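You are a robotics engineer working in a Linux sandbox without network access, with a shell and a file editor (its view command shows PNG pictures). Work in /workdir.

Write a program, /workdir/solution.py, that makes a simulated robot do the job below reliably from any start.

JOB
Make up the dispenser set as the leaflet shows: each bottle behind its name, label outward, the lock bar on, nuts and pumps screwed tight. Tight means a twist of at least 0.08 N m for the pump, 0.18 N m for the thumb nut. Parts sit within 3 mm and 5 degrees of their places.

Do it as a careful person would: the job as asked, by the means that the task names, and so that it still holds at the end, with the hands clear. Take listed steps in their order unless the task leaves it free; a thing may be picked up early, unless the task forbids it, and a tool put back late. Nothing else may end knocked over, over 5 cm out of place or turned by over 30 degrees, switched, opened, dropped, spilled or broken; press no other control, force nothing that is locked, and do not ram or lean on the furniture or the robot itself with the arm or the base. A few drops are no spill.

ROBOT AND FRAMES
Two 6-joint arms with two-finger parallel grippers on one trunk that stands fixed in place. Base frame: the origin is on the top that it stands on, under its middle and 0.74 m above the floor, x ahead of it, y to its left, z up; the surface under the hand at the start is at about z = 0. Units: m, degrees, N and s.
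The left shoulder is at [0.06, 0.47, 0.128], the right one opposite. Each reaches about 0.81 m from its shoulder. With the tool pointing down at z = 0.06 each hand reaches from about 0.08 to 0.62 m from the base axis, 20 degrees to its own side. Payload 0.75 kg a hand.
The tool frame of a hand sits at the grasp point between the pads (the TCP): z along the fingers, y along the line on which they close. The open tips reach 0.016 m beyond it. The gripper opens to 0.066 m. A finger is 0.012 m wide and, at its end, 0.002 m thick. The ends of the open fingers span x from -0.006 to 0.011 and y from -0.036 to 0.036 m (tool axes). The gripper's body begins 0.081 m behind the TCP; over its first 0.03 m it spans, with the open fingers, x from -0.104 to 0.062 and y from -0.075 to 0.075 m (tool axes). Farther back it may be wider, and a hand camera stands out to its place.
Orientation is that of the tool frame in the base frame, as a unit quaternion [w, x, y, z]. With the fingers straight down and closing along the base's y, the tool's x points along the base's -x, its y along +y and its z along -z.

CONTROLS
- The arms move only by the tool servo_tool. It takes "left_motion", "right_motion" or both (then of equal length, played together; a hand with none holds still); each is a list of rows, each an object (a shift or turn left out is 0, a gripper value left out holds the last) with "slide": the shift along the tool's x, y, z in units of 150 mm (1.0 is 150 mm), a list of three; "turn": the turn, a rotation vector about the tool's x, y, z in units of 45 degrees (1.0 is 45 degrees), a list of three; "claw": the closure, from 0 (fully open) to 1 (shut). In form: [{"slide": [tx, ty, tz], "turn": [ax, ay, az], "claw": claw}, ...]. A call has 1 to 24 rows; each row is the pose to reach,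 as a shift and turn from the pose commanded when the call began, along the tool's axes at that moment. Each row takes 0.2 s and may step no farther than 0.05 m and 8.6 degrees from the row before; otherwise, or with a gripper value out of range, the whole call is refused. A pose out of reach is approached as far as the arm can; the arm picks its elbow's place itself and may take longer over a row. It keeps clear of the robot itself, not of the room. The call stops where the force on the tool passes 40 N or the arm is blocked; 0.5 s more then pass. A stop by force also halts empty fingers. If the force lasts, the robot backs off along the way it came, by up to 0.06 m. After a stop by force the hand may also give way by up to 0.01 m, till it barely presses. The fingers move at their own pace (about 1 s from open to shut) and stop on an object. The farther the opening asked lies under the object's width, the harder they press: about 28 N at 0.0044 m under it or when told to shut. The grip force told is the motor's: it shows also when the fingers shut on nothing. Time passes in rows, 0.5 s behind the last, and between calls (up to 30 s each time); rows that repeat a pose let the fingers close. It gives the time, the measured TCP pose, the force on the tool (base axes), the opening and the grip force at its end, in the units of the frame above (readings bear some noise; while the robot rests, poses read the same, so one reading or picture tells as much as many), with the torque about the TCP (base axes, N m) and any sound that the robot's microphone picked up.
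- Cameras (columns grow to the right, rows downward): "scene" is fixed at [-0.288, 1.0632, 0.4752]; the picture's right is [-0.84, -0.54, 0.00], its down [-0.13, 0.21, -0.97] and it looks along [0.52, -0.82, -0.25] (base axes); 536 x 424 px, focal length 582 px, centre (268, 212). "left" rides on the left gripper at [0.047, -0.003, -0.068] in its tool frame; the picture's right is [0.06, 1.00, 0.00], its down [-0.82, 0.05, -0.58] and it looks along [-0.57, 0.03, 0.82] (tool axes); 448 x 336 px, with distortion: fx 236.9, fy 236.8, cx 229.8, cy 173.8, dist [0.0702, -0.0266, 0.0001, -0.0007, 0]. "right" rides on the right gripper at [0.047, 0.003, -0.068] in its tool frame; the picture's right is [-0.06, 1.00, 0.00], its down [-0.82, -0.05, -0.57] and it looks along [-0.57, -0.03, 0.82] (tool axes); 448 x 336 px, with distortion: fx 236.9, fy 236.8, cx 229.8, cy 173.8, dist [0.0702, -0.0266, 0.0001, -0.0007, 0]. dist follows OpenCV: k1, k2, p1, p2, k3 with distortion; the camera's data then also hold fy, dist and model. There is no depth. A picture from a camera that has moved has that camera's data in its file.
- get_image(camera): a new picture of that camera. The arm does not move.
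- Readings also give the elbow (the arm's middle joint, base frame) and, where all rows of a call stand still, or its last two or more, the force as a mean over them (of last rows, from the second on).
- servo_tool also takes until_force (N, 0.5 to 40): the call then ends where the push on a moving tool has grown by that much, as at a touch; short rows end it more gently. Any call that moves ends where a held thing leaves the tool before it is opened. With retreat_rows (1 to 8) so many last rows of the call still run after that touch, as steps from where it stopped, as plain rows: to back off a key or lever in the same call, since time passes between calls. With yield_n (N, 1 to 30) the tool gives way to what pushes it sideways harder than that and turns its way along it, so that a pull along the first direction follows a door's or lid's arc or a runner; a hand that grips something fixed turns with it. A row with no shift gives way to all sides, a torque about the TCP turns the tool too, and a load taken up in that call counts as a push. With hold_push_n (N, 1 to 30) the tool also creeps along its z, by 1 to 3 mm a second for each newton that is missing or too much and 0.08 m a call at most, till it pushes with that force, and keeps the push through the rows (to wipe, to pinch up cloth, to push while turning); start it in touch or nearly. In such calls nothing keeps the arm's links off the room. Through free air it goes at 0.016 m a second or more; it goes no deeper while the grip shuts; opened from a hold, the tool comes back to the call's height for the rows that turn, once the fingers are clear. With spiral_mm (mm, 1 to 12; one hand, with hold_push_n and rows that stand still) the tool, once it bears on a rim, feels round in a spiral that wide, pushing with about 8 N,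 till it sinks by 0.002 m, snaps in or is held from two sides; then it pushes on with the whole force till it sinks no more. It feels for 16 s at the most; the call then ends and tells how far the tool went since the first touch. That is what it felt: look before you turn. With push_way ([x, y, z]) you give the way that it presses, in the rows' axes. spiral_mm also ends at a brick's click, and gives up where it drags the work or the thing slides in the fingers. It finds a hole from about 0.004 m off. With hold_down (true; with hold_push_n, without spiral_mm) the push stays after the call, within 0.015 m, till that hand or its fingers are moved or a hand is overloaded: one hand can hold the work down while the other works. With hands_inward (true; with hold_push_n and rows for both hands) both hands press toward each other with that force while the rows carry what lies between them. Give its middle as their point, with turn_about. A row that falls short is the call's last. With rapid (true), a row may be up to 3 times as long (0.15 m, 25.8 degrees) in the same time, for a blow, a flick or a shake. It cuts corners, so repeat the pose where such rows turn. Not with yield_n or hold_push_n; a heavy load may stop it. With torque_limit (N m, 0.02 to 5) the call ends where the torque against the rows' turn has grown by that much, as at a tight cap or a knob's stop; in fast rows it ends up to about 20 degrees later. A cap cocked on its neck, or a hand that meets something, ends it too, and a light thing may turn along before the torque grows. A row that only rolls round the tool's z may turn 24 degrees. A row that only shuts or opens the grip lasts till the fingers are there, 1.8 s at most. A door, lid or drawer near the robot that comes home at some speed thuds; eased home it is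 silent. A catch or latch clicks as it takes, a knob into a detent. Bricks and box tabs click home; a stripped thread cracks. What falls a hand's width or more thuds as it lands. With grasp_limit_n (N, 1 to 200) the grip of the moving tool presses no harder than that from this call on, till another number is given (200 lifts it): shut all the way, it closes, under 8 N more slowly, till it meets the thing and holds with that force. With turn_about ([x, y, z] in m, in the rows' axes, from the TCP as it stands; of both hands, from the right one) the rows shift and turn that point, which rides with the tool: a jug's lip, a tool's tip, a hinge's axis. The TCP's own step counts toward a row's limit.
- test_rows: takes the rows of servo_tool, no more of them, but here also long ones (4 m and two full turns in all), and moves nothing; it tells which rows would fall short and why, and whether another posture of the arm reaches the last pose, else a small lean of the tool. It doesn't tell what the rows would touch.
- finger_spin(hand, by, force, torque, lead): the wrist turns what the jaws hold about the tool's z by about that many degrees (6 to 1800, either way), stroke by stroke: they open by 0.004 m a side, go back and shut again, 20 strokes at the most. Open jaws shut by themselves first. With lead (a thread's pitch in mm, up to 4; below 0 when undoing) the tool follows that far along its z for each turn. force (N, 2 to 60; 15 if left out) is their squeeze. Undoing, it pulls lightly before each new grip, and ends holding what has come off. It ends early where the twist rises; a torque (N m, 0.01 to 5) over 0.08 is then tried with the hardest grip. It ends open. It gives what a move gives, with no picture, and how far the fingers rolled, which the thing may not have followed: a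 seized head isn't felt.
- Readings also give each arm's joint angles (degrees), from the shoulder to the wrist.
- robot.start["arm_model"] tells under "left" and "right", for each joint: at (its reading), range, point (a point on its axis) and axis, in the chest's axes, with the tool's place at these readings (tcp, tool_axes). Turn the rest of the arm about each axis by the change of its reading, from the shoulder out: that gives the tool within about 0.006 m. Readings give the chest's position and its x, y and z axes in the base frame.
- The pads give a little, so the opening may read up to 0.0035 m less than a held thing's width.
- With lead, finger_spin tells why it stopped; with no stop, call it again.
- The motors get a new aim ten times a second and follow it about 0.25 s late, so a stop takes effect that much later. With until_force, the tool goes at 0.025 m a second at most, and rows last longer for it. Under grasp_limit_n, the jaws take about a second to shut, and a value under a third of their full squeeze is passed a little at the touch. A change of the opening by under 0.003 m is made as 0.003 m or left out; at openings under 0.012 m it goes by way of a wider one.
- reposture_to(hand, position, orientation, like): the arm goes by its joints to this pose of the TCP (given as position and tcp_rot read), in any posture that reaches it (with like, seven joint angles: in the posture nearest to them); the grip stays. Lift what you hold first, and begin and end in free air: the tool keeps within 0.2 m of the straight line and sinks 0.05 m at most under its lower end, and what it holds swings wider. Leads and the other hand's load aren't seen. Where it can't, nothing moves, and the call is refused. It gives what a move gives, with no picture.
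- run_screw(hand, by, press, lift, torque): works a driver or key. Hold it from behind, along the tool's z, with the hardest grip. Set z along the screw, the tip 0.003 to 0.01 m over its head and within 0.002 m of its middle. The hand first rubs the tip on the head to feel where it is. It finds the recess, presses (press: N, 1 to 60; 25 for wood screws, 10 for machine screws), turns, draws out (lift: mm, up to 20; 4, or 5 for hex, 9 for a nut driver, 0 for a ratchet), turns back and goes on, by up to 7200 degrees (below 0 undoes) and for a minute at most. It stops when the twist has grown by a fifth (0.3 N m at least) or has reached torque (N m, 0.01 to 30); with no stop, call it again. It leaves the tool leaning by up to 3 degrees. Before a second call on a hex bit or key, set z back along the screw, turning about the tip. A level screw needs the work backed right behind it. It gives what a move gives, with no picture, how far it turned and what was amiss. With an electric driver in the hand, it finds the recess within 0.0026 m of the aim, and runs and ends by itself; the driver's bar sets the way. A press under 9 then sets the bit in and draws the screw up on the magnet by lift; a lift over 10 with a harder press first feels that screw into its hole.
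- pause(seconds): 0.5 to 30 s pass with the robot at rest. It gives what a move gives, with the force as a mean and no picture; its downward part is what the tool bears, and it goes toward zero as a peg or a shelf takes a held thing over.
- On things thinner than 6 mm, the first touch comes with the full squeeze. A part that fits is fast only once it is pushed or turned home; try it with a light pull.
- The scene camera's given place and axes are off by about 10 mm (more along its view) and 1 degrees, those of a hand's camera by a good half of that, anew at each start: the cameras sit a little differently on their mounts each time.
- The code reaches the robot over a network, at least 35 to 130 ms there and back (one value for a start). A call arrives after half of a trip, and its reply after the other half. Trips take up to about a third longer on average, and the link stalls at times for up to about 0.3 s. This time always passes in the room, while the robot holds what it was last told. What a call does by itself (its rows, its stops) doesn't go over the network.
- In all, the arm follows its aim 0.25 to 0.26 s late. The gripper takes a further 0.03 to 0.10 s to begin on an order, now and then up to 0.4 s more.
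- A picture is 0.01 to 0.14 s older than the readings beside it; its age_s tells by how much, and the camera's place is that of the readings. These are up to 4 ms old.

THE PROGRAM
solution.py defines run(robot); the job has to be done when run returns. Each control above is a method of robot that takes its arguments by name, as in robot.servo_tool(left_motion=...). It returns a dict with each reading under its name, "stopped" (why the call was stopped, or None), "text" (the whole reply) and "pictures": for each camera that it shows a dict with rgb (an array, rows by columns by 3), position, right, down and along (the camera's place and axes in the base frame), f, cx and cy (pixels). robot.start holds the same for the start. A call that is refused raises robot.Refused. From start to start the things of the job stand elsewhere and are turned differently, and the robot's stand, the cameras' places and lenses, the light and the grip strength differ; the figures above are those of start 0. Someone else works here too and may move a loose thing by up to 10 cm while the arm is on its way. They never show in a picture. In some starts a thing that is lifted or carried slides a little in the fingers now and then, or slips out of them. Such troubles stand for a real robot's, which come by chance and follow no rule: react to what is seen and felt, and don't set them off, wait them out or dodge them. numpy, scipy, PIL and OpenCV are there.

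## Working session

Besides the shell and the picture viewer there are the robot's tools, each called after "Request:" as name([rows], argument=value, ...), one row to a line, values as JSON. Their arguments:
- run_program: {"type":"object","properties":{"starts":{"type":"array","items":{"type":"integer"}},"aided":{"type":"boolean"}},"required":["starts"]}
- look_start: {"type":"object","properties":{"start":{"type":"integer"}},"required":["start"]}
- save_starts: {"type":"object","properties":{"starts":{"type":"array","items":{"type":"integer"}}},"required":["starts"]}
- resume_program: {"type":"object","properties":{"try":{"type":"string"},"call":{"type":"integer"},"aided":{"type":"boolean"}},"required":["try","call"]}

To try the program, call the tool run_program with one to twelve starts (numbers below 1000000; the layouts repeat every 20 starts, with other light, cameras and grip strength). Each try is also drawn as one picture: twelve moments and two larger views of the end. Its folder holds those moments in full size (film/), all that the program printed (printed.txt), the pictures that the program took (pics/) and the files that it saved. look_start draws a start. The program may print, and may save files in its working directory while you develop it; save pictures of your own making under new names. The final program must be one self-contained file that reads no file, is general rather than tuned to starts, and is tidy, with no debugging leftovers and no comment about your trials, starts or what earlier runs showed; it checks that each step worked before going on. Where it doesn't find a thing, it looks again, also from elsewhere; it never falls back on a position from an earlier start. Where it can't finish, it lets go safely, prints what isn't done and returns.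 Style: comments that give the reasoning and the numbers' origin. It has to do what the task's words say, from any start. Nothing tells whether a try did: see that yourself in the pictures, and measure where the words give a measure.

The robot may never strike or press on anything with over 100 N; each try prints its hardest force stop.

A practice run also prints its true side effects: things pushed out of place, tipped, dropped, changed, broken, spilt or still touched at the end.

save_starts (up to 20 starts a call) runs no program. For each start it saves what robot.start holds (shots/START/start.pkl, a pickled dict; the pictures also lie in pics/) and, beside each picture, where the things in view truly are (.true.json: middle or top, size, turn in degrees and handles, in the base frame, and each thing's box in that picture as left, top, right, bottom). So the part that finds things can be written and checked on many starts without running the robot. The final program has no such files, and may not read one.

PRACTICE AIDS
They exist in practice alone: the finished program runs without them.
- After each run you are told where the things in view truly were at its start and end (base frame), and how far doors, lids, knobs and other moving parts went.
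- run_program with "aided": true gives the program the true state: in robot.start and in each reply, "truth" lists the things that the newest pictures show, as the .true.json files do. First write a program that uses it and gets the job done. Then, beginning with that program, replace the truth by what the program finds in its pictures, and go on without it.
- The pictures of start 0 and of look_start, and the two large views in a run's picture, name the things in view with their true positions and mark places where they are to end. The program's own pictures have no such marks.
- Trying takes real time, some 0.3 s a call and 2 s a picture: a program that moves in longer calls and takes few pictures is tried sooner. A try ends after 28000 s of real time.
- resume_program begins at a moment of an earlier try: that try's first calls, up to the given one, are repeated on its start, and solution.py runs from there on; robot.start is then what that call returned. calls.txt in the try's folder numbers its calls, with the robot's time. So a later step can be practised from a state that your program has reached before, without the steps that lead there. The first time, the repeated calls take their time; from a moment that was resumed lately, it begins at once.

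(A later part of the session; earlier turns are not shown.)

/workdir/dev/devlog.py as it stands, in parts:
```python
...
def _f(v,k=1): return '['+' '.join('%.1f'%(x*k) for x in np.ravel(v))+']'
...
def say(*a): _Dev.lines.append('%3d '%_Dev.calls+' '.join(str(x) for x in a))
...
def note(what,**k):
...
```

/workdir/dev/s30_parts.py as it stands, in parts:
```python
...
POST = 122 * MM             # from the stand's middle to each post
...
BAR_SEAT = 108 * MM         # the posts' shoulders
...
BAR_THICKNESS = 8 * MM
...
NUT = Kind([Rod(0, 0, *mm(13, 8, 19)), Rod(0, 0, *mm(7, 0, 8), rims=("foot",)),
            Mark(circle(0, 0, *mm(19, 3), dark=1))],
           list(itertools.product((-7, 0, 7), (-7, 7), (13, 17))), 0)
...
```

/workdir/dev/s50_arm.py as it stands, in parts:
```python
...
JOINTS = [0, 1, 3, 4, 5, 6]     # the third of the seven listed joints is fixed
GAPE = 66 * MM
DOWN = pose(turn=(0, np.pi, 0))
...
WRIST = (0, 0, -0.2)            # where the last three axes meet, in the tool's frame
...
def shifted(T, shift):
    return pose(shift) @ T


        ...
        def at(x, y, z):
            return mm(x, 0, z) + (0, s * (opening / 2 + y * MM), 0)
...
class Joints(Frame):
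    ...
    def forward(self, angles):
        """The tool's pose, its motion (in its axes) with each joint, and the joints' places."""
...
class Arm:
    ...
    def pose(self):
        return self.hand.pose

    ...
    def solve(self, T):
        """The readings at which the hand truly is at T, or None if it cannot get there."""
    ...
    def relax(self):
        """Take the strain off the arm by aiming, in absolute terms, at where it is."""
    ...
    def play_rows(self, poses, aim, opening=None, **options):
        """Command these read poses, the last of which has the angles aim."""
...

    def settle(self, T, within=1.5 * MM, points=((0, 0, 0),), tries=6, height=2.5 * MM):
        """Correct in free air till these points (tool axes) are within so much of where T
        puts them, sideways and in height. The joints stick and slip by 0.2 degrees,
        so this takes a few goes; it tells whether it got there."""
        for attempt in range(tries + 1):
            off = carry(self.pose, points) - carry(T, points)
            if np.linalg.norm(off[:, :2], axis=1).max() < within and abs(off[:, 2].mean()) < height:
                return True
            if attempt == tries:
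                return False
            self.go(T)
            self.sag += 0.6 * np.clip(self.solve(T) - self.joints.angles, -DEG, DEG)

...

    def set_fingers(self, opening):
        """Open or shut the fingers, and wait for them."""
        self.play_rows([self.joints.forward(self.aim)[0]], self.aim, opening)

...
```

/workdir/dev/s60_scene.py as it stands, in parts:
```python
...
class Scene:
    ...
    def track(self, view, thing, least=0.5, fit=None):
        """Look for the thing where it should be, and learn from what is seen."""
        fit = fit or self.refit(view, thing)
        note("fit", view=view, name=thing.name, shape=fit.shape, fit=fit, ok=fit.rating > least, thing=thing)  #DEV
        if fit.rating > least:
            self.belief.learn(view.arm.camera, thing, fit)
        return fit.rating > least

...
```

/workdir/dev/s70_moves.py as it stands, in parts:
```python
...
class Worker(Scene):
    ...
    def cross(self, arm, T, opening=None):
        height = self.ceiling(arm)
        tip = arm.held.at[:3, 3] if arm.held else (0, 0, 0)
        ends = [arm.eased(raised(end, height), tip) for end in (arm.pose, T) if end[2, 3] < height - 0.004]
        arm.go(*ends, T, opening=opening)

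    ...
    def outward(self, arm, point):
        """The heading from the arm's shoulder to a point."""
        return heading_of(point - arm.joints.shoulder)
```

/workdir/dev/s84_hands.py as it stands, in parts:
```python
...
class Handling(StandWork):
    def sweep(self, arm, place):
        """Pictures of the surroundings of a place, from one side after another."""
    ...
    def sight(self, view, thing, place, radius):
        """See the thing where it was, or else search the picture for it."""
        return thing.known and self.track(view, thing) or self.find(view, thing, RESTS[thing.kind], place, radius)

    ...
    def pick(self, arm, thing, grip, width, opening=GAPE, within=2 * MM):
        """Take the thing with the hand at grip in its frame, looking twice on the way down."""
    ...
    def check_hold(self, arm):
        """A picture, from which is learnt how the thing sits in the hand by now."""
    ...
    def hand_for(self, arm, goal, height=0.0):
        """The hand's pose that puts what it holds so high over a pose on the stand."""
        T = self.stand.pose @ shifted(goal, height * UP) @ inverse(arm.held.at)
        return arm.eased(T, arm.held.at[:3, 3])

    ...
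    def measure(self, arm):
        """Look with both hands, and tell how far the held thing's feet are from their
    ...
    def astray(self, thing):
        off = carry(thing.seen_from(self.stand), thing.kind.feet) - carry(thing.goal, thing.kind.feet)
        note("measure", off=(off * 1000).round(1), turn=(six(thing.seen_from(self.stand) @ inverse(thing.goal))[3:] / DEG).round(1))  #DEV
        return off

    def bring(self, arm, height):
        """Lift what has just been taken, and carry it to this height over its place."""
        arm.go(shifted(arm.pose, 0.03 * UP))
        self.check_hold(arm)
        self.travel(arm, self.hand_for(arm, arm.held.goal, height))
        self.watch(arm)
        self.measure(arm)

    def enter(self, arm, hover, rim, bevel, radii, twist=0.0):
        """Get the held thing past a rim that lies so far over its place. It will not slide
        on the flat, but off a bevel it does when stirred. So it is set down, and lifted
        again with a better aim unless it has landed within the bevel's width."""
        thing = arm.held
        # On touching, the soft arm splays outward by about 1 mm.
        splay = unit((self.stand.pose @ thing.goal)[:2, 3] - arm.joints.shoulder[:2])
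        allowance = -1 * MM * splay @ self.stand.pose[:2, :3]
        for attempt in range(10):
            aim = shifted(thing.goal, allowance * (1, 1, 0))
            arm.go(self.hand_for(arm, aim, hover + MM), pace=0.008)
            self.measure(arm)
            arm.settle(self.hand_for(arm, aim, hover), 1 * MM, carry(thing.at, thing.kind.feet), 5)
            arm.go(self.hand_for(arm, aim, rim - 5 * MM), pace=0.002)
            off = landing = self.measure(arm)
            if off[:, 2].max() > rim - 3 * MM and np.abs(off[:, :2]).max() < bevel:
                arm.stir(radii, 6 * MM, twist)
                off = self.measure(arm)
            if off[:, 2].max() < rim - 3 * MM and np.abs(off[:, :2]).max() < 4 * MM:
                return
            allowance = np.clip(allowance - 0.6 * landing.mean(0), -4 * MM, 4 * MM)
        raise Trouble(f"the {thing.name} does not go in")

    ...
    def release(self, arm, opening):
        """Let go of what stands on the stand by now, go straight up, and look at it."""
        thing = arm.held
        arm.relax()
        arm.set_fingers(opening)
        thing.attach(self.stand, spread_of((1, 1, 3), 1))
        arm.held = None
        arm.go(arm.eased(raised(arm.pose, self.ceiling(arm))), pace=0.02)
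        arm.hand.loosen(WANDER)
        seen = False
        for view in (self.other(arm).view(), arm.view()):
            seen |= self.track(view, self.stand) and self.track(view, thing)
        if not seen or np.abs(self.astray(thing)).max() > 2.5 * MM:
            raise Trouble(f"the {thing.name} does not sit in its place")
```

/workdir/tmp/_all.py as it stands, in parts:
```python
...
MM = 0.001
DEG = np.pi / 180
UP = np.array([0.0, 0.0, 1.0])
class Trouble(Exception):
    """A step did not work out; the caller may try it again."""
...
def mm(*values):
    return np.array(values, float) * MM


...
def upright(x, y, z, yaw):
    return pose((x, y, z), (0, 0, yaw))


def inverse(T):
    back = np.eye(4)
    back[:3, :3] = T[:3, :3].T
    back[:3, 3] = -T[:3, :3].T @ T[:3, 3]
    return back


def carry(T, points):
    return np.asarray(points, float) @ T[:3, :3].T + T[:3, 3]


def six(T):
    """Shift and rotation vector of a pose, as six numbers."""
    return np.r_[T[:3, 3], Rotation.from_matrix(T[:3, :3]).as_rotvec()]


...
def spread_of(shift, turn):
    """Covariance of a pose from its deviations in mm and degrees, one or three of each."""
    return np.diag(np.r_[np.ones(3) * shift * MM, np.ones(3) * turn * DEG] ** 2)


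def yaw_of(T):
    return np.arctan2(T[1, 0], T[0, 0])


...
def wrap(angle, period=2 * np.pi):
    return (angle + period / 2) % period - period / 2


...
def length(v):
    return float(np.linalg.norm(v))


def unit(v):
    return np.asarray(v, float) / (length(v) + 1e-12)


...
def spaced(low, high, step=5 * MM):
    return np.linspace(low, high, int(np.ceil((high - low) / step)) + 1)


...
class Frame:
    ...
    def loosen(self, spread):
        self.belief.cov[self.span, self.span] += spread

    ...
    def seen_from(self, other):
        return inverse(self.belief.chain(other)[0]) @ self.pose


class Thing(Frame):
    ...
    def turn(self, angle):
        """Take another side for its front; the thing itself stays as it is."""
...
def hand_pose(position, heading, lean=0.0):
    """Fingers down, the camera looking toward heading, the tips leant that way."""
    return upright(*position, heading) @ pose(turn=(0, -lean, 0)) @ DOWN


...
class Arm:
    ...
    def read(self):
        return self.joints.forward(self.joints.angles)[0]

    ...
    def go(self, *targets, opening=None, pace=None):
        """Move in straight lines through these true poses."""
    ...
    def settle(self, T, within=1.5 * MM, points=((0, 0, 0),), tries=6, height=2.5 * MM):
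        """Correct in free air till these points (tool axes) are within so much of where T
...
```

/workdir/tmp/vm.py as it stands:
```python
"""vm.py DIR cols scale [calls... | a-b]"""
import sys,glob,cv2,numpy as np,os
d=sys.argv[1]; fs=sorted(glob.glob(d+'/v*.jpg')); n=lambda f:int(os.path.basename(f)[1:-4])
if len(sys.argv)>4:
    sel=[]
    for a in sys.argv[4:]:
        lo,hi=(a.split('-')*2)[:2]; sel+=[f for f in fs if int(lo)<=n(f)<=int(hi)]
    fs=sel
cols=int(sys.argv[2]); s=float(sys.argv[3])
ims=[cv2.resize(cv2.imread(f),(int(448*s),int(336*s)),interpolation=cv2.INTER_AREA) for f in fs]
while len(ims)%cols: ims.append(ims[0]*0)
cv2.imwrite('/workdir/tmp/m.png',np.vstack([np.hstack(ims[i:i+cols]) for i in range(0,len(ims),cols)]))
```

```bash
cd /workdir
python3 - <<'E'
p='dev/s84_hands.py'; s=open(p).read()
s=s.replace("arm.go(self.hand_for(arm, aim, hover + MM), pace=0.008)","arm.go(self.hand_for(arm, aim, hover + 4 * MM), pace=0.008)")
s=s.replace("if not seen or np.abs(self.astray(thing)).max() > 2.5 * MM:","if not seen or (np.abs(self.astray(thing)) > mm(4, 4, 3)).any():")
open(p,'w').write(s)
E
cat > dev/s90_nuts.py <<'E'


# ---------------------------------------------------------------- nuts and pumps

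class ScrewWork(BarWork):
    def locate_nut(self, nut):
        place = nut.middle if nut.known else np.array([0.36, 0.28, 0])
        for view in self.sweep(self.left, place):
            for other in self.nuts:
                if other is not nut and not other.known:
                    self.sight(view, other, place, 0.2)
            if self.sight(view, nut, place, 0.2):
                return
        raise Trouble("a thumb nut was not found")

    def take_nut(self, nut, end):
        arm = self.left
        self.locate_nut(nut)
        nut.turn(self.outward(arm, nut.middle) - yaw_of(nut.pose))
        nut.goal = upright(end, 0, BAR_SEAT + BAR_THICKNESS, -90 * DEG + wrap(yaw_of(self.stand.pose), np.pi) - yaw_of(self.stand.pose))
        self.pick(arm, nut, hand_pose(mm(0, 0, 25.5), 0), 26 * MM, 44 * MM, 1.2 * MM)
        self.bring(arm, 0.03)
E
cat > dev/e7.py <<'E'
def resume(job):
    arm=job.left; nut=job.nuts[0]
    end=POST*np.sign(np.cos(yaw_of(job.stand.pose)))
    job.take_nut(nut,end)
    arm.go(job.hand_for(arm,nut.goal,0.021),pace=0.008)
    job.measure(arm)
    arm.settle(job.hand_for(arm,nut.goal,0.017),1*MM,carry(nut.at,NUT.feet),5)
    job.measure(arm)
    job.left.view()
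E
python3 build.py dev/e7.py 023_start9 195
```

```text
1733 lines
```

Request:
resume_program(try="023_start9", call=195)

```text
start 9: the program ran to its end; ended at 313 s after 30 calls; force stops 0; side effects: soap nut0 is still touched; picture: runs/024_start9/film.png
truly, at the start (base frame, m): dispenser stand middle [0.37, 0.033, 0.064], turned -177.0 degrees; shampoo bottle middle [0.343, 0.361, 0.068], turned -100.0 degrees; conditioner bottle middle [0.441, 0.343, 0.068], turned -100.0 degrees; body wash bottle middle [0.244, 0.379, 0.068], turned -100.0 degrees; lock bar middle [0.375, -0.118, 0.024], turned -6.0 degrees; pump middle [0.275, -0.198, 0.074], turned -96.0 degrees; pump middle [0.347, -0.188, 0.074], turned -63.0 degrees; pump middle [0.444, -0.215, 0.074], turned -96.0 degrees; thumb nut middle [0.377, 0.268, 0.016], turned -10.0 degrees; blue bottle tray middle [0.337, 0.326, 0.007], turned -100.0 degrees; blue pump tray middle [0.371, -0.162, 0.047], turned -96.0 degrees; dispenser leaflet middle [0.689, -0.02, 0.133], turned -88.0 degrees
truly, at the end (base frame, m): dispenser stand middle [0.222, -0.002, 0.064], turned -169.0 degrees; shampoo bottle middle [0.287, 0.01, 0.074], turned -170.0 degrees; conditioner bottle middle [0.222, -0.003, 0.074], turned -169.0 degrees; body wash bottle middle [0.157, -0.015, 0.074], turned -170.0 degrees; lock bar middle [0.223, -0.003, 0.112], turned 11.0 degrees; pump middle [0.347, -0.188, 0.074], turned -63.0 degrees; pump middle [0.444, -0.215, 0.074], turned -96.0 degrees; thumb nut middle [0.342, 0.017, 0.137], turned -51.0 degrees; thumb nut middle [0.377, 0.268, 0.016], turned -10.0 degrees; blue pump tray middle [0.371, -0.162, 0.047], turned -96.0 degrees; blue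 bottle tray middle [0.337, 0.326, 0.007], turned -100.0 degrees; dispenser leaflet middle [0.689, -0.02, 0.133], turned -88.0 degrees
```

```bash
cd /workdir; head -60 runs/024_start9/dev.txt | cut -c1-130; python3 tmp/vm.py runs/024_start9 3 1.1
```

```text
196 r go [330.0 -320.0 240.0] hd -0 lean 0 off [-1.6 3.4 -4.6] [-0.5 0.7 0.3] F [5.6 3.0 1.6] lag [-1.0 -1.1 0.0 0.1 -0.1 -0.7] mv
197 l go [305.0 257.0 264.5] hd 23 lean 5 off [-1.3 -1.7 -7.0] [0.3 0.7 -0.5] F [-3.4 3.6 -4.3] lag [-0.3 -0.1 -1.4 -0.4 0.7 0.6] 
198    l OK  find thumb nut r0.74 m0.82 n39 c1.00 s0 [378.8 269.2 3.9] yaw 0.3 tilt 0.0
198    l OK  find thumb nut r0.58 m0.63 n48 c0.83 s3 [280.6 288.8 -0.1] yaw 2.1 tilt 0.1
199 l go [280.3 288.7 171.5] hd -39 lean 0 off [-2.6 -0.3 -6.0] [0.4 0.8 -0.2] F [2.5 -3.2 0.9] lag [-0.3 -1.0 -0.4 -0.1 0.2 -0.4]
200    l OK  thumb nut r0.74 m0.79 n57 c0.00 s2 [280.6 286.2 3.9] yaw -39.8 tilt 0.2
201 l go [279.5 286.9 58.7] hd -40 lean 0 off [-3.5 3.9 -3.4] [0.6 0.8 -0.3] F [1.0 0.7 1.0] lag [0.3 0.2 -0.3 -0.1 -0.3 0.2] mv [
202    l OK  thumb nut r0.74 m0.77 n97 c0.00 s1 [279.6 287.0 5.5] yaw -39.3 tilt 0.2
203 l go [279.6 287.0 30.0] hd -39 lean 0 off [-3.7 3.0 -3.7] [0.4 0.5 0.3] F [0.3 1.5 1.8] lag [-0.0 0.1 -0.4 0.1 0.1 0.0] mv [-0
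204 l go [279.6 287.0 30.0] hd -39 lean 0 off [-2.3 2.0 -2.2] [0.5 0.5 -0.0] F [-0.1 0.9 -1.0] lag [0.0 -0.7 -0.7 0.0 -0.1 -0.3] m
205 l go [279.6 287.0 30.0] hd -39 lean 0 off [-1.1 1.1 -2.1] [0.3 0.2 -0.0] F [0.1 -0.3 -2.3] lag [-0.0 -0.9 -0.8 0.2 -0.1 -0.0] 
206 l go [279.6 287.0 30.0] hd -39 lean 0 off [-0.9 0.9 -1.9] [0.3 0.1 -0.0] F [-0.4 -0.2 -2.4] lag [-0.2 -1.0 -0.9 0.4 0.2 -0.6] 
207 l go [279.6 287.0 30.0] hd -39 lean 0 off [0.1 0.1 -0.6] [0.1 0.0 -0.0] F [-0.6 1.5 -2.8] lag [-0.2 -1.0 -0.8 0.4 0.1 -0.6] mv
208 gripped {'opening': 0.025, 'squeeze': 33.2}
209 l go [279.8 286.5 59.9] hd -39 lean 0 off [-1.6 0.3 -1.6] [0.0 0.3 0.1] F [-0.3 -0.3 -4.7] lag [-0.1 -1.0 -1.0 0.1 0.2 -0.2] m
210 hold {'steady': 0.7277, 'slid': 0.7403}
210    l OK  thumb nut r0.73 m0.77 n76 c0.00 s0 in hand [-1.2 -0.1 -24.9 0.2 -0.5 -0.1]
211 l go [341.8 19.1 171.9] hd -80 lean 1 off [0.1 1.9 -4.1] [0.5 0.5 0.5] F [0.9 -1.3 1.4] lag [0.1 -0.7 -0.5 0.0 -0.0 -0.4] mv [
212 r go [250.1 -157.7 256.7] hd 100 lean 35 off [1.4 -2.9 -4.0] [-0.5 0.1 -0.2] F [0.3 0.8 1.0] lag [0.4 -0.5 -0.2 0.4 -0.0 -0.1]
213 hold {'steady': 0.7017, 'slid': 0.7261}
213    l OK  thumb nut r0.70 m0.74 n75 c0.00 s0 in hand [-1.3 0.0 -24.8 0.0 -0.1 -0.1]
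213    l OK  stand r0.62 m0.63 n279 c0.00 s4 [221.9 -0.5 -0.3] yaw -169.8 tilt 0.6
214    r OK  stand r0.67 m0.67 n379 c0.00 s3 [221.5 -1.9 2.4] yaw -169.8 tilt 0.2
214    r BAD thumb nut r0.43 m0.63 n9 c0.00 s1 [342.0 21.0 144.6] yaw -79.3 tilt 0.6
214 measure {'off': [[-0.1, -1.2, 26.9]], 'turn': [-0.3, -0.5, 0.5]}
215 l go [341.6 18.6 162.9] hd -80 lean 0 off [0.0 0.8 -1.4] [0.4 0.2 -0.0] F [0.2 -1.2 2.5] lag [0.1 -0.9 0.3 0.0 -0.4 -0.4] mv [
216 hold {'steady': 0.7292, 'slid': 0.7362}
216    l OK  thumb nut r0.73 m0.77 n76 c0.00 s0 in hand [-1.4 -0.0 -24.8 -0.0 -0.1 -0.1]
216    l OK  stand r0.64 m0.65 n273 c0.00 s1 [221.4 -1.3 0.5] yaw -169.7 tilt 0.3
217    r OK  stand r0.66 m0.67 n378 c0.00 s1 [221.7 -1.9 0.9] yaw -169.7 tilt 0.1
217    r BAD thumb nut r0.18 m0.26 n10 c0.00 s1 [341.7 19.5 136.3] yaw -79.7 tilt 0.2
217 measure {'off': [[0.0, 0.2, 20.0]], 'turn': [-0.0, -0.2, 0.0]}
218 l go [341.6 18.5 158.9] hd -80 lean 0 off [0.8 1.2 -4.8] [0.4 0.2 -0.1] F [-0.4 1.5 0.8] lag [0.1 -0.8 -0.5 0.1 0.2 0.1] mv [-
219 l go [341.6 18.5 158.9] hd -80 lean 0 off [-0.1 0.9 -0.2] [0.3 0.4 0.1] F [-5.0 7.0 -3.2] lag [0.2 -1.0 -0.7 0.1 -0.2 0.4] mv 
220 l go [341.6 18.5 158.9] hd -80 lean 0 off [0.5 0.6 -4.8] [0.3 0.3 -0.0] F [3.6 -5.1 5.8] lag [0.3 -1.1 -0.5 -0.1 0.1 0.2] mv [
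221 l go [341.6 18.5 158.9] hd -80 lean 0 off [0.3 -1.0 -0.8] [0.0 -0.1 -0.0] F [3.5 -3.9 0.8] lag [0.2 -1.3 -0.7 0.1 0.1 0.4] mv 
222 l go [341.6 18.5 158.9] hd -80 lean 0 off [-0.5 -0.2 -4.9] [0.3 0.3 -0.0] F [6.8 -8.3 4.4] lag [0.0 -1.5 -0.5 0.1 0.2 0.1] mv 
223 hold {'steady': 0.6725, 'slid': 0.7144}
223    l OK  thumb nut r0.71 m0.75 n76 c0.00 s1 in hand [-3.5 -0.1 -23.5 -0.1 6.5 -0.1]
223    l OK  stand r0.66 m0.67 n272 c0.00 s2 [221.7 -1.7 1.3] yaw -169.6 tilt 0.3
224    r OK  stand r0.64 m0.64 n376 c0.00 s0 [221.6 -1.9 0.8] yaw -169.8 tilt 0.1
224    r BAD thumb nut r0.27 m0.36 n11 c0.00 s0 [340.2 20.9 130.6] yaw -79.8 tilt 6.5
224 measure {'off': [[0.9, -1.1, 13.2]], 'turn': [-6.5, -0.2, -0.0]}
225 left zeros [1.8 0.1 -0.1 -4.3 -0.5 4.5] mount [5.4 -3.5 1.7] sag [0.1 -1.0 -0.7 0.1 0.2 0.1]
225 right zeros [0.8 0.1 -0.2 -2.5 0.2 1.5] mount [4.9 4.3 -6.5] sag [-0.1 -0.1 -0.0 0.1 0.0 0.0]
225 stand [221.5 -1.8 0.9] yaw -169.7 tilt 0.1
225 shampoo bottle [287.0 8.8 11.7] yaw -170.2 tilt 1.1
225 conditioner bottle [221.6 -2.8 12.5] yaw -169.7 tilt 0.7
225 body wash bottle [155.9 -12.8 11.9] yaw -170.2 tilt 0.9
225 lock bar [221.1 -2.1 108.6] yaw -169.8 tilt 0.5
225 thumb nut [340.3 20.7 130.3] yaw -79.8 tilt 6.6
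225 thumb nut [378.4 268.1 4.3] yaw 0.3 tilt 0.0
225 pump [452.5 -217.4 94.2] yaw -95.8 tilt 0.1
225 pump [281.8 -199.1 93.9] yaw 23.1 tilt 0.7
225 pump [353.7 -184.7 93.6] yaw -60.9 tilt 0.2
225 pump rack [360.4 -207.6 -1.8] yaw 174.0 tilt 0.1
225 real 20 cpu 3
```

View /workdir/tmp/m.png

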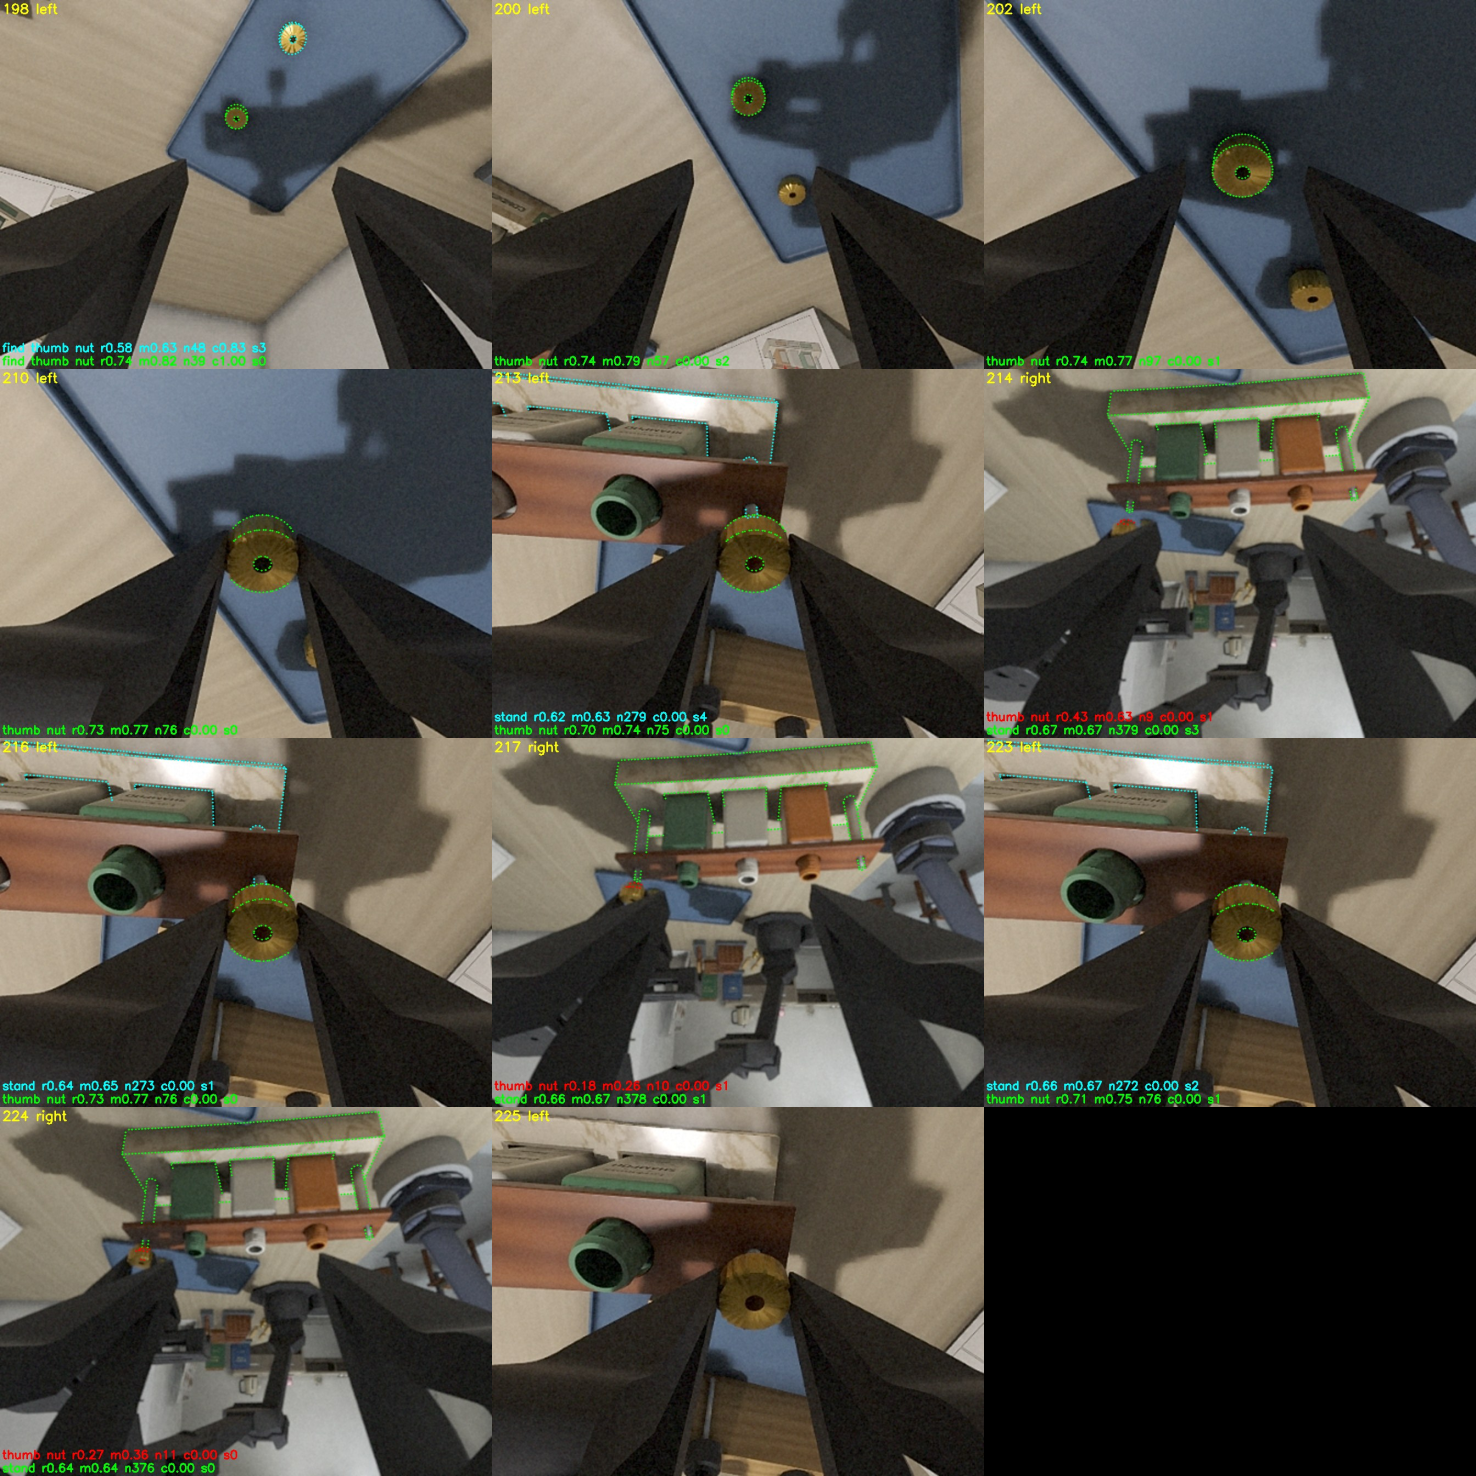

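```bash
cd /workdir; cat > tmp/f1.py <<'E'
import re,glob,numpy as np,sys
np.set_printoptions(precision=2,suppress=True,linewidth=200)
pat=re.compile(r'(\d+) ([lr]) go \[(.*?)\] hd.*off \[(.*?)\].*lag \[(.*?)\] mv \[(.*?)\]')
for d in sorted(glob.glob('runs/017*')+glob.glob('runs/02[2-4]*')):
    rows=[(int(m[1]),m[2],*[np.array(m[k].split(),float) for k in(3,4,5,6)]) for m in map(pat.search,open(d+'/dev.txt')) if m]
    for side in 'lr':
        R=[r for r in rows if r[1]==side]; out=[]
        for j in range(6):
            D=[(b[4][j]-a[4][j])*np.sign(b[5][j])/2 for a,b in zip(R,R[1:]) if np.linalg.norm(a[2]-b[2])<35 and a[5][j]*b[5][j]<0 and min(abs(a[5][j]),abs(b[5][j]))>.15]
            out.append('%.2f±%.2f(%d)'%(np.median(D),np.std(D),len(D)) if D else '-')
        print(d[5:],side,'  '.join(out))
E
python3 tmp/f1.py; sed -n '/^215/,/^223/p' runs/024_start9/dev.txt | grep " go " | cut -c1-4,45-220
```

```text
017_start1 l 0.15±0.10(2)  0.05±0.38(5)  0.38±0.17(14)  0.00±0.08(11)  -0.07±0.14(20)  0.20±0.11(11)
017_start1 r -  -  -  -  -  -
017_start19 l -  0.40±0.15(3)  0.30±0.16(5)  0.05±0.05(2)  -0.10±0.13(10)  0.20±0.09(11)
017_start19 r -  0.15±0.00(1)  -0.10±0.00(1)  -  0.00±0.00(1)  -0.10±0.00(1)
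017_start9 l -  0.30±0.33(3)  0.20±0.25(6)  -0.03±0.04(6)  0.00±0.09(12)  0.20±0.04(5)
017_start9 r -  -  -  -  -  -
022_start9 l -  -  -  -  -  -
022_start9 r -  -0.10±0.28(3)  0.60±0.35(13)  0.00±0.00(1)  0.00±0.20(13)  0.25±0.15(12)
023_start1 l -  0.22±0.22(2)  0.25±0.22(10)  -0.05±0.05(7)  -0.07±0.08(14)  0.23±0.10(10)
023_start1 r -  0.45±0.13(3)  0.35±0.00(2)  0.05±0.00(1)  -0.03±0.03(2)  0.30±0.00(1)
023_start3 l -  0.30±0.32(7)  0.50±0.31(11)  0.00±0.10(10)  0.00±0.15(16)  0.25±0.15(11)
023_start3 r -  0.60±0.00(1)  0.35±0.19(4)  0.05±0.02(4)  0.03±0.14(4)  0.30±0.00(1)
023_start9 l -  -0.05±0.05(4)  0.28±0.25(12)  0.00±0.06(3)  0.05±0.15(11)  0.05±0.06(4)
023_start9 r -  0.85±0.05(2)  0.55±0.19(3)  -  0.15±0.08(3)  0.17±0.12(2)
024_start9 l -  0.10±0.00(1)  0.10±0.11(6)  0.05±0.05(2)  -0.05±0.12(7)  0.15±0.12(3)
024_start9 r -  -  -  -  -  -
215 f [0.0 0.8 -1.4] [0.4 0.2 -0.0] F [0.2 -1.2 2.5] lag [0.1 -0.9 0.3 0.0 -0.4 -0.4] mv [0.2 -0.4 2.2 -0.4 -1.8 -0.4] 
218 f [0.8 1.2 -4.8] [0.4 0.2 -0.1] F [-0.4 1.5 0.8] lag [0.1 -0.8 -0.5 0.1 0.2 0.1] mv [-0.1 -0.2 1.8 -0.3 -1.2 -0.2] 
219 f [-0.1 0.9 -0.2] [0.3 0.4 0.1] F [-5.0 7.0 -3.2] lag [0.2 -1.0 -0.7 0.1 -0.2 0.4] mv [0.0 0.0 -1.0 0.2 0.9 0.2] 
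220 f [0.5 0.6 -4.8] [0.3 0.3 -0.0] F [3.6 -5.1 5.8] lag [0.3 -1.1 -0.5 -0.1 0.1 0.2] mv [0.0 0.0 0.8 -0.1 -0.8 -0.1] 
221 f [0.3 -1.0 -0.8] [0.0 -0.1 -0.0] F [3.5 -3.9 0.8] lag [0.2 -1.3 -0.7 0.1 0.1 0.4] mv [0.1 0.1 -0.9 -0.1 0.4 0.1] 
222 f [-0.5 -0.2 -4.9] [0.3 0.3 -0.0] F [6.8 -8.3 4.4] lag [0.0 -1.5 -0.5 0.1 0.2 0.1] mv [-0.0 -0.1 0.9 0.1 -0.4 0.0] 
```

```bash
cd /workdir
python3 - <<'E'
p='dev/s50_arm.py'; s=open(p).read()
a=s.index('    def settle('); b=s.index('    def set_fingers')
s=s[:a]+'''    def turn_joints(self, changes, opening=None, **options):
        """Add each of these changes in turn, a row each, to the joints' aim as it stands."""
        if self.adrift:
            self.relax()
        aims = [self.aim + change for change in changes]
        reply = self.play_rows([self.joints.forward(aim)[0] for aim in aims], aims[-1], opening, **options)
        if reply["stopped"] and not options or reply["halted"] and not reply["stopped"]:
            raise Trouble(f"the {self.side} arm was stopped: {reply['halted'][:80]}")
        return reply

    def leverage(self, point, change=0):
        """The hand's pose after a change of the joints, and how a point of it (x, y, z in
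        the room) and its heading move there with each joint."""
        T, J, _ = self.joints.forward(self.joints.angles + self.joints.zeros + change)
        turn = T[:3, :3] @ J[3:]
        shift = T[:3, :3] @ J[:3] + np.cross(turn.T, T[:3, :3] @ point).T
        return T @ self.hand.at, np.vstack([shift, turn[2]])

    def lacking(self, T, point):
        """How the FINE joints have to turn to give a point of the hand the place, and the
        hand the heading, that they have at T."""
        change = np.zeros(6)
        for _ in range(3):
            now, J = self.leverage(point, change)
            error = np.r_[carry(T, point) - carry(now, point), six(T @ inverse(now))[5]]
            change[FINE] += np.linalg.solve(J[:, FINE], error)
        return change

    def poised(self, T, height):
        """The pose so high over T from which the shoulder alone lowers the hand to T."""
        lever = (T[:3, 3] - self.joints.shoulder) * (1, 1, 0)
        axis = np.cross((carry(T, WRIST) - self.joints.shoulder) * (1, 1, 0), UP)
        return pose(self.joints.shoulder, unit(axis) * height / length(lever)) @ pose(-self.joints.shoulder) @ T

    def settle(self, T, point=(0, 0, 0), within=0.6 * MM, over=0.0, height=2.2 * MM, heading=1.5 * DEG):
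        """Correct in free air till a point (tool axes) is where T puts it, or poised so far
        over that; the other figures are tolerances. Tells whether it got there."""
        for attempt in range(8):
            change, J = self.lacking(T, point), self.leverage(point)[1]
            rise = change[1] * J[2, 1] + over
            aside = length(J[:2, 3:] @ change[3:])
            note("settle", aside=aside * 1000, rise=rise * 1000, roll=change[5] / DEG, lag=(self.aim - self.joints.angles) / DEG)  #DEV
            if aside < within and abs(rise) < height and abs(change[5]) < heading:
                return True
            if aside > 7 * MM:      # the wrist alone would lean the hand by over 2 degrees
                self.go(self.poised(T, over))
                self.sag += 0.6 * np.clip(self.solve(self.poised(T, over)) - self.joints.angles, -DEG, DEG)
            elif attempt < 7:
                change[1] = rise / J[2, 1] if abs(rise) >= height else 0
                self.turn_joints(np.outer((0.5, 1, 1), change))
        return False

    def dip(self, depth, point, pace=2 * MM):
        """Lower a point of the hand by the shoulder alone, which keeps its line."""
        change = np.eye(6)[1] * -depth / self.leverage(point)[1][2, 1]
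        self.turn_joints(np.outer(np.r_[spaced(0, abs(depth), pace)[1:] / abs(depth), 1], change))

    def stir(self, point, radii, sink, twist=0.0):
        """Circle a point of the hand three times by the wrist, the radius going from one value
        to the other, while sinking by so much; twist is a rocking about the upright."""
        s = np.arange(1, 23) / 22
        radius = np.interp(s, (0, 0.1, 0.95, 1), (0, *radii, 0))
        ways = np.c_[radius * np.cos(6 * np.pi * s), radius * np.sin(6 * np.pi * s), -sink * s,
                     twist * np.sin(10 * np.pi * s)]
        changes = np.zeros((23, 6))
        changes[:, FINE] = np.linalg.solve(self.leverage(point)[1][:, FINE], np.vstack([ways, ways[-1]]).T).T
        self.turn_joints(changes)

'''+s[b:]
s=s.replace('''GAPE = 66 * MM''','''# Waist and elbow stick and slip in steps of up to 0.8 degrees, the wrist hardly at all.
# So fine moves are made sideways by the wrist and in height by the shoulder, which
# stands as high as the work and therefore moves it straight up and down.
FINE = [1, 3, 4, 5]
GAPE = 66 * MM''')
open(p,'w').write(s)
E
cat > dev/e8.py <<'E'
def resume(job):
    arm=job.left; nut=arm.held
    def look():
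        arm.hand.loosen(spread_of(0.7,0.2)); v=job.check_hold(arm); job.track(v,job.stand); job.track(v,job.bar)
        return _f(job.astray(nut),1000)+_f(six(nut.seen_from(job.stand)@inverse(nut.goal))[3:5]/DEG)
    for off in ((0,0),(0,0),(0,0),(1,0),(0,1),(-1,0),(0,-1),(2,0),(0,2)):
        g=shifted(nut.goal,mm(*off,0)); P=nut.at[:3,3]
        arm.go(arm.poised(job.hand_for(arm,g,0.012),0.012),pace=0.008)
        look()
        ok=arm.settle(job.hand_for(arm,g,0.012),P,0.4*MM,0.008,3*MM)
        a0=look()
        arm.dip(job.astray(nut)[0,2]-0.006,P); a1=look()
        arm.dip(0.004,P); a2=look()
        arm.stir(P,(2*MM,2*MM),0.002); a3=look()
        say('PECK',off,ok,a0,'down',a1,a2,'stir',a3,_f(six(DOWN@nut.at)/[MM,MM,MM,DEG,DEG,DEG]))
        arm.dip(-0.025,P,4*MM)
E
python3 build.py dev/e8.py 024_start9 217
```

```text
1788 lines[ WARN:0@0.326] global loadsave.cpp:275 findDecoder imread_('/workdir/runs/024_start9/pics/000_right.png'): can't open/read file: check file path/integrity
```

Request:
resume_program(try="024_start9", call=217)

```text
start 9: the program ran to its end; ended at 493 s after 141 calls; force stops 0; side effects: soap nut0 is still touched; picture: runs/025_start9/film.png
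truly, at the start (base frame, m): dispenser stand middle [0.37, 0.033, 0.064], turned -177.0 degrees; shampoo bottle middle [0.343, 0.361, 0.068], turned -100.0 degrees; conditioner bottle middle [0.441, 0.343, 0.068], turned -100.0 degrees; body wash bottle middle [0.244, 0.379, 0.068], turned -100.0 degrees; lock bar middle [0.375, -0.118, 0.024], turned -6.0 degrees; pump middle [0.275, -0.198, 0.074], turned -96.0 degrees; pump middle [0.347, -0.188, 0.074], turned -63.0 degrees; pump middle [0.444, -0.215, 0.074], turned -96.0 degrees; thumb nut middle [0.377, 0.268, 0.016], turned -10.0 degrees; blue bottle tray middle [0.337, 0.326, 0.007], turned -100.0 degrees; blue pump tray middle [0.371, -0.162, 0.047], turned -96.0 degrees; dispenser leaflet middle [0.689, -0.02, 0.133], turned -88.0 degrees
truly, at the end (base frame, m): dispenser stand middle [0.222, -0.002, 0.064], turned -169.0 degrees; shampoo bottle middle [0.287, 0.01, 0.074], turned -170.0 degrees; conditioner bottle middle [0.222, -0.003, 0.074], turned -169.0 degrees; body wash bottle middle [0.157, -0.015, 0.074], turned -170.0 degrees; lock bar middle [0.223, -0.003, 0.112], turned 11.0 degrees; pump middle [0.347, -0.188, 0.074], turned -63.0 degrees; pump middle [0.444, -0.215, 0.074], turned -96.0 degrees; thumb nut middle [0.345, 0.015, 0.139], turned -51.0 degrees; thumb nut middle [0.377, 0.268, 0.016], turned -10.0 degrees; blue pump tray middle [0.371, -0.162, 0.047], turned -96.0 degrees; blue bottle tray middle [0.337, 0.326, 0.007], turned -100.0 degrees; dispenser leaflet middle [0.689, -0.02, 0.133], turned -88.0 degrees
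```

```bash
cd /workdir; grep -E "PECK|Trouble" runs/025_start9/dev.txt | cut -c1-230; grep settle runs/025_start9/dev.txt | head -20 | cut -c1-150
```

```text
228 PECK (0, 0) True [-0.1 1.0 19.4][0.7 0.3] down [-0.2 1.4 18.0][0.8 0.2] [0.5 0.2 15.6][0.4 0.0] stir [1.0 -1.2 13.5][-5.9 0.1] [-3.4 -0.2 -23.5 -0.3 6.4 -0.1]
245 PECK (0, 0) False [-0.8 1.9 20.7][1.7 1.0] down [0.2 -0.6 16.4][0.8 0.6] [-0.1 0.4 13.8][0.7 0.6] stir [-1.5 1.9 13.5][1.1 0.4] [-3.5 -0.1 -23.5 0.2 6.5 -0.1]
262 PECK (0, 0) False [-1.7 1.3 18.3][0.9 0.7] down [-0.6 0.6 17.8][0.7 0.5] [-0.6 0.9 14.9][0.4 0.5] stir [-1.2 2.6 13.3][0.3 0.6] [-3.5 -0.0 -23.5 0.5 6.7 -0.1]
279 PECK (1, 0) False [0.5 1.2 15.3][0.9 0.4] down [1.5 0.5 14.8][0.8 0.2] [1.5 1.6 14.9][1.1 0.2] stir [0.8 3.3 13.6][1.1 0.1] [-3.6 -0.0 -23.5 0.4 6.8 -0.1]
296 PECK (0, 1) True [-0.1 2.6 18.0][1.0 0.4] down [0.2 2.4 13.2][0.5 0.2] [0.1 3.3 12.7][0.4 0.2] stir [0.3 2.3 12.7][-7.6 0.6] [-6.0 0.1 -22.1 1.2 14.8 -0.4]
309 PECK (-1, 0) True [-0.8 0.8 22.0][4.5 -0.1] down [-0.0 0.6 18.8][4.6 -0.9] [0.1 0.3 13.2][3.7 -1.3] stir [-1.1 1.2 13.2][4.2 -1.5] [-4.9 -0.1 -23.1 0.2 11.5 0.4]
326 PECK (0, -1) False [-0.6 0.9 19.6][1.4 0.4] down [0.2 2.0 19.3][1.5 0.2] [0.1 2.4 14.3][1.0 0.0] stir [-0.3 4.4 13.5][1.3 -0.3] [-4.9 -0.2 -23.2 -0.0 11.5 0.5]
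343 PECK (2, 0) False [1.1 1.6 23.0][2.1 1.2] down [1.3 2.0 20.8][1.7 0.6] [1.7 1.4 15.4][1.1 0.3] stir [3.1 2.5 13.5][1.1 -0.1] [-4.9 -0.1 -23.1 -0.1 11.5 0.6]
357 PECK (0, 2) True [-0.5 3.0 18.8][0.9 0.7] down [-1.2 5.0 13.5][0.9 0.9] [-1.1 4.8 13.5][0.9 0.9] stir [-1.9 6.5 13.3][1.1 0.7] [-4.9 -0.1 -23.2 -0.1 12.0 0.7]
219 settle {'aside': 0.6659, 'rise': 7.8437, 'roll': -0.2703, 'lag': [0.0933, -2.3637, 0.9268, -0.0157, -0.5468, -0.1208]}
220 settle {'aside': 2.4675, 'rise': 5.4104, 'roll': -0.2434, 'lag': [0.1363, -2.4101, -0.0261, -0.0463, -0.3597, -0.3381]}
221 settle {'aside': 0.2633, 'rise': 0.754, 'roll': -0.0871, 'lag': [0.1582, -2.5883, 0.1402, -0.0346, -0.479, -0.4081]}
231 settle {'aside': 3.3908, 'rise': 6.5854, 'roll': 0.4586, 'lag': [-0.5177, -1.642, -0.0482, 0.2186, 0.099, -0.3563]}
232 settle {'aside': 2.9616, 'rise': 5.4134, 'roll': 0.2579, 'lag': [-0.2191, -2.0727, -0.3268, -0.1036, -0.2856, 0.1983]}
233 settle {'aside': 0.4184, 'rise': 0.5082, 'roll': -0.0623, 'lag': [-0.2708, -2.1377, -0.3143, 0.0325, -0.1888, 0.0854]}
234 settle {'aside': 0.5431, 'rise': 0.0514, 'roll': -0.1406, 'lag': [-0.2907, -2.0289, -0.4187, 0.1938, -0.0014, -0.0714]}
235 settle {'aside': 0.7706, 'rise': -0.4428, 'roll': -0.0568, 'lag': [-0.2764, -1.8925, -0.5658, -0.0354, 0.1771, -0.1098]}
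236 settle {'aside': 0.7014, 'rise': -0.5413, 'roll': -0.0585, 'lag': [-0.2671, -1.9085, -0.5193, -0.2306, 0.1806, -0.1606]}
237 settle {'aside': 1.9027, 'rise': -0.62, 'roll': -0.157, 'lag': [-0.2362, -1.8816, -0.55, 0.1286, -0.0213, -0.2864]}
238 settle {'aside': 1.006, 'rise': -0.846, 'roll': -0.0559, 'lag': [-0.2528, -1.9263, -0.4332, 0.1965, 0.1229, -0.3622]}
248 settle {'aside': 0.727, 'rise': 3.5523, 'roll': 0.1435, 'lag': [0.1348, -0.8029, -0.3905, -0.0372, -0.2096, 0.2783]}
249 settle {'aside': 1.0622, 'rise': 3.9293, 'roll': 0.0737, 'lag': [0.1982, -0.97, -0.8476, -0.0782, -0.0179, 0.4298]}
250 settle {'aside': 1.2077, 'rise': 3.3177, 'roll': -0.3913, 'lag': [0.146, -1.3336, -0.8381, 0.2019, 0.2492, -0.0117]}
251 settle {'aside': 1.5049, 'rise': 3.0345, 'roll': -0.2795, 'lag': [0.1417, -1.8271, -0.5378, 0.1521, -0.4223, -0.3067]}
252 settle {'aside': 1.6238, 'rise': 2.7434, 'roll': -0.0647, 'lag': [0.1142, -1.9915, -0.775, 0.0895, 0.2077, -0.3885]}
253 settle {'aside': 1.3486, 'rise': 2.3273, 'roll': -0.0776, 'lag': [0.1197, -2.0241, -0.6382, -0.0662, 0.3914, -0.466]}
254 settle {'aside': 1.5124, 'rise': 1.825, 'roll': 0.0343, 'lag': [0.1423, -2.0561, -0.4816, -0.1643, -0.1479, -0.4163]}
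255 settle {'aside': 1.5106, 'rise': 1.9, 'roll': 0.069, 'lag': [0.1479, -1.975, -0.644, 0.1803, 0.1549, -0.3358]}
265 settle {'aside': 1.3673, 'rise': 2.5331, 'roll': 0.2714, 'lag': [-0.1624, -1.4022, 0.1557, 0.0659, -0.1172, 0.3383]}
```

```bash
cd /workdir; sed -n '/^218/,/^228/p' runs/025_start9/dev.txt | grep -E "OK|BAD|measure" | cut -c1-130; python3 - <<'E'
import cv2,numpy as np,glob
fs=sorted(glob.glob('runs/025_start9/v*.jpg'))
ims=[cv2.resize(cv2.imread(f)[100:460,290:650],None,fx=1.1,fy=1.1) for f in fs[:4]+fs[5:9]]
cv2.imwrite('tmp/m.png',np.vstack([np.hstack(ims[:4]),np.hstack(ims[4:])])); print(fs[:9])
E
```

```text
219    l OK  thumb nut r0.69 m0.73 n75 c0.00 s0 in hand [-1.5 -0.0 -24.8 -0.1 -0.0 -0.1]
219    l OK  stand r0.67 m0.68 n273 c0.00 s1 [221.7 -1.9 1.0] yaw -169.6 tilt 0.3
219    l OK  lock bar r0.68 m0.74 n173 c0.00 s12 [221.7 -1.9 109.9] yaw -169.5 tilt 1.5
219 measure {'off': [[0.2, 0.6, 12.1]], 'turn': [-0.1, 0.2, 0.3]}
222    l OK  thumb nut r0.69 m0.73 n75 c0.00 s0 in hand [-1.5 -0.1 -24.7 -0.3 0.1 -0.1]
222    l OK  stand r0.64 m0.65 n247 c0.00 s1 [221.7 -1.4 0.5] yaw -169.8 tilt 0.3
222    l OK  lock bar r0.76 m0.78 n192 c0.00 s4 [221.1 -1.6 108.9] yaw -169.7 tilt 2.0
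222 measure {'off': [[-0.1, 1.0, 19.4]], 'turn': [0.7, 0.3, 0.2]}
222 measure {'off': [[-0.1, 1.0, 19.4]], 'turn': [0.7, 0.3, 0.2]}
224    l OK  thumb nut r0.70 m0.73 n75 c0.00 s0 in hand [-1.5 -0.1 -24.7 -0.3 0.2 -0.1]
224    l OK  stand r0.66 m0.67 n240 c0.00 s1 [221.7 -1.9 0.7] yaw -169.7 tilt 0.3
224    l OK  lock bar r0.78 m0.80 n188 c0.00 s3 [221.2 -1.9 109.1] yaw -169.7 tilt 2.4
224 measure {'off': [[-0.2, 1.4, 18.0]], 'turn': [0.8, 0.2, 0.2]}
226    l OK  thumb nut r0.68 m0.71 n77 c0.00 s0 in hand [-1.5 -0.1 -24.7 -0.4 0.2 -0.1]
226    l OK  stand r0.66 m0.67 n264 c0.00 s1 [221.2 -1.4 0.4] yaw -169.7 tilt 0.3
226    l OK  lock bar r0.80 m0.81 n183 c0.00 s1 [220.9 -1.5 108.9] yaw -169.7 tilt 2.6
226 measure {'off': [[0.5, 0.2, 15.6]], 'turn': [0.4, 0.0, 0.2]}
['runs/025_start9/v219.jpg', 'runs/025_start9/v222.jpg', 'runs/025_start9/v224.jpg', 'runs/025_start9/v226.jpg', 'runs/025_start9/v228.jpg', 'runs/025_start9/v231.jpg', 'runs/025_start9/v239.jpg', 'runs/025_start9/v241.jpg', 'runs/025_start9/v243.jpg']
```

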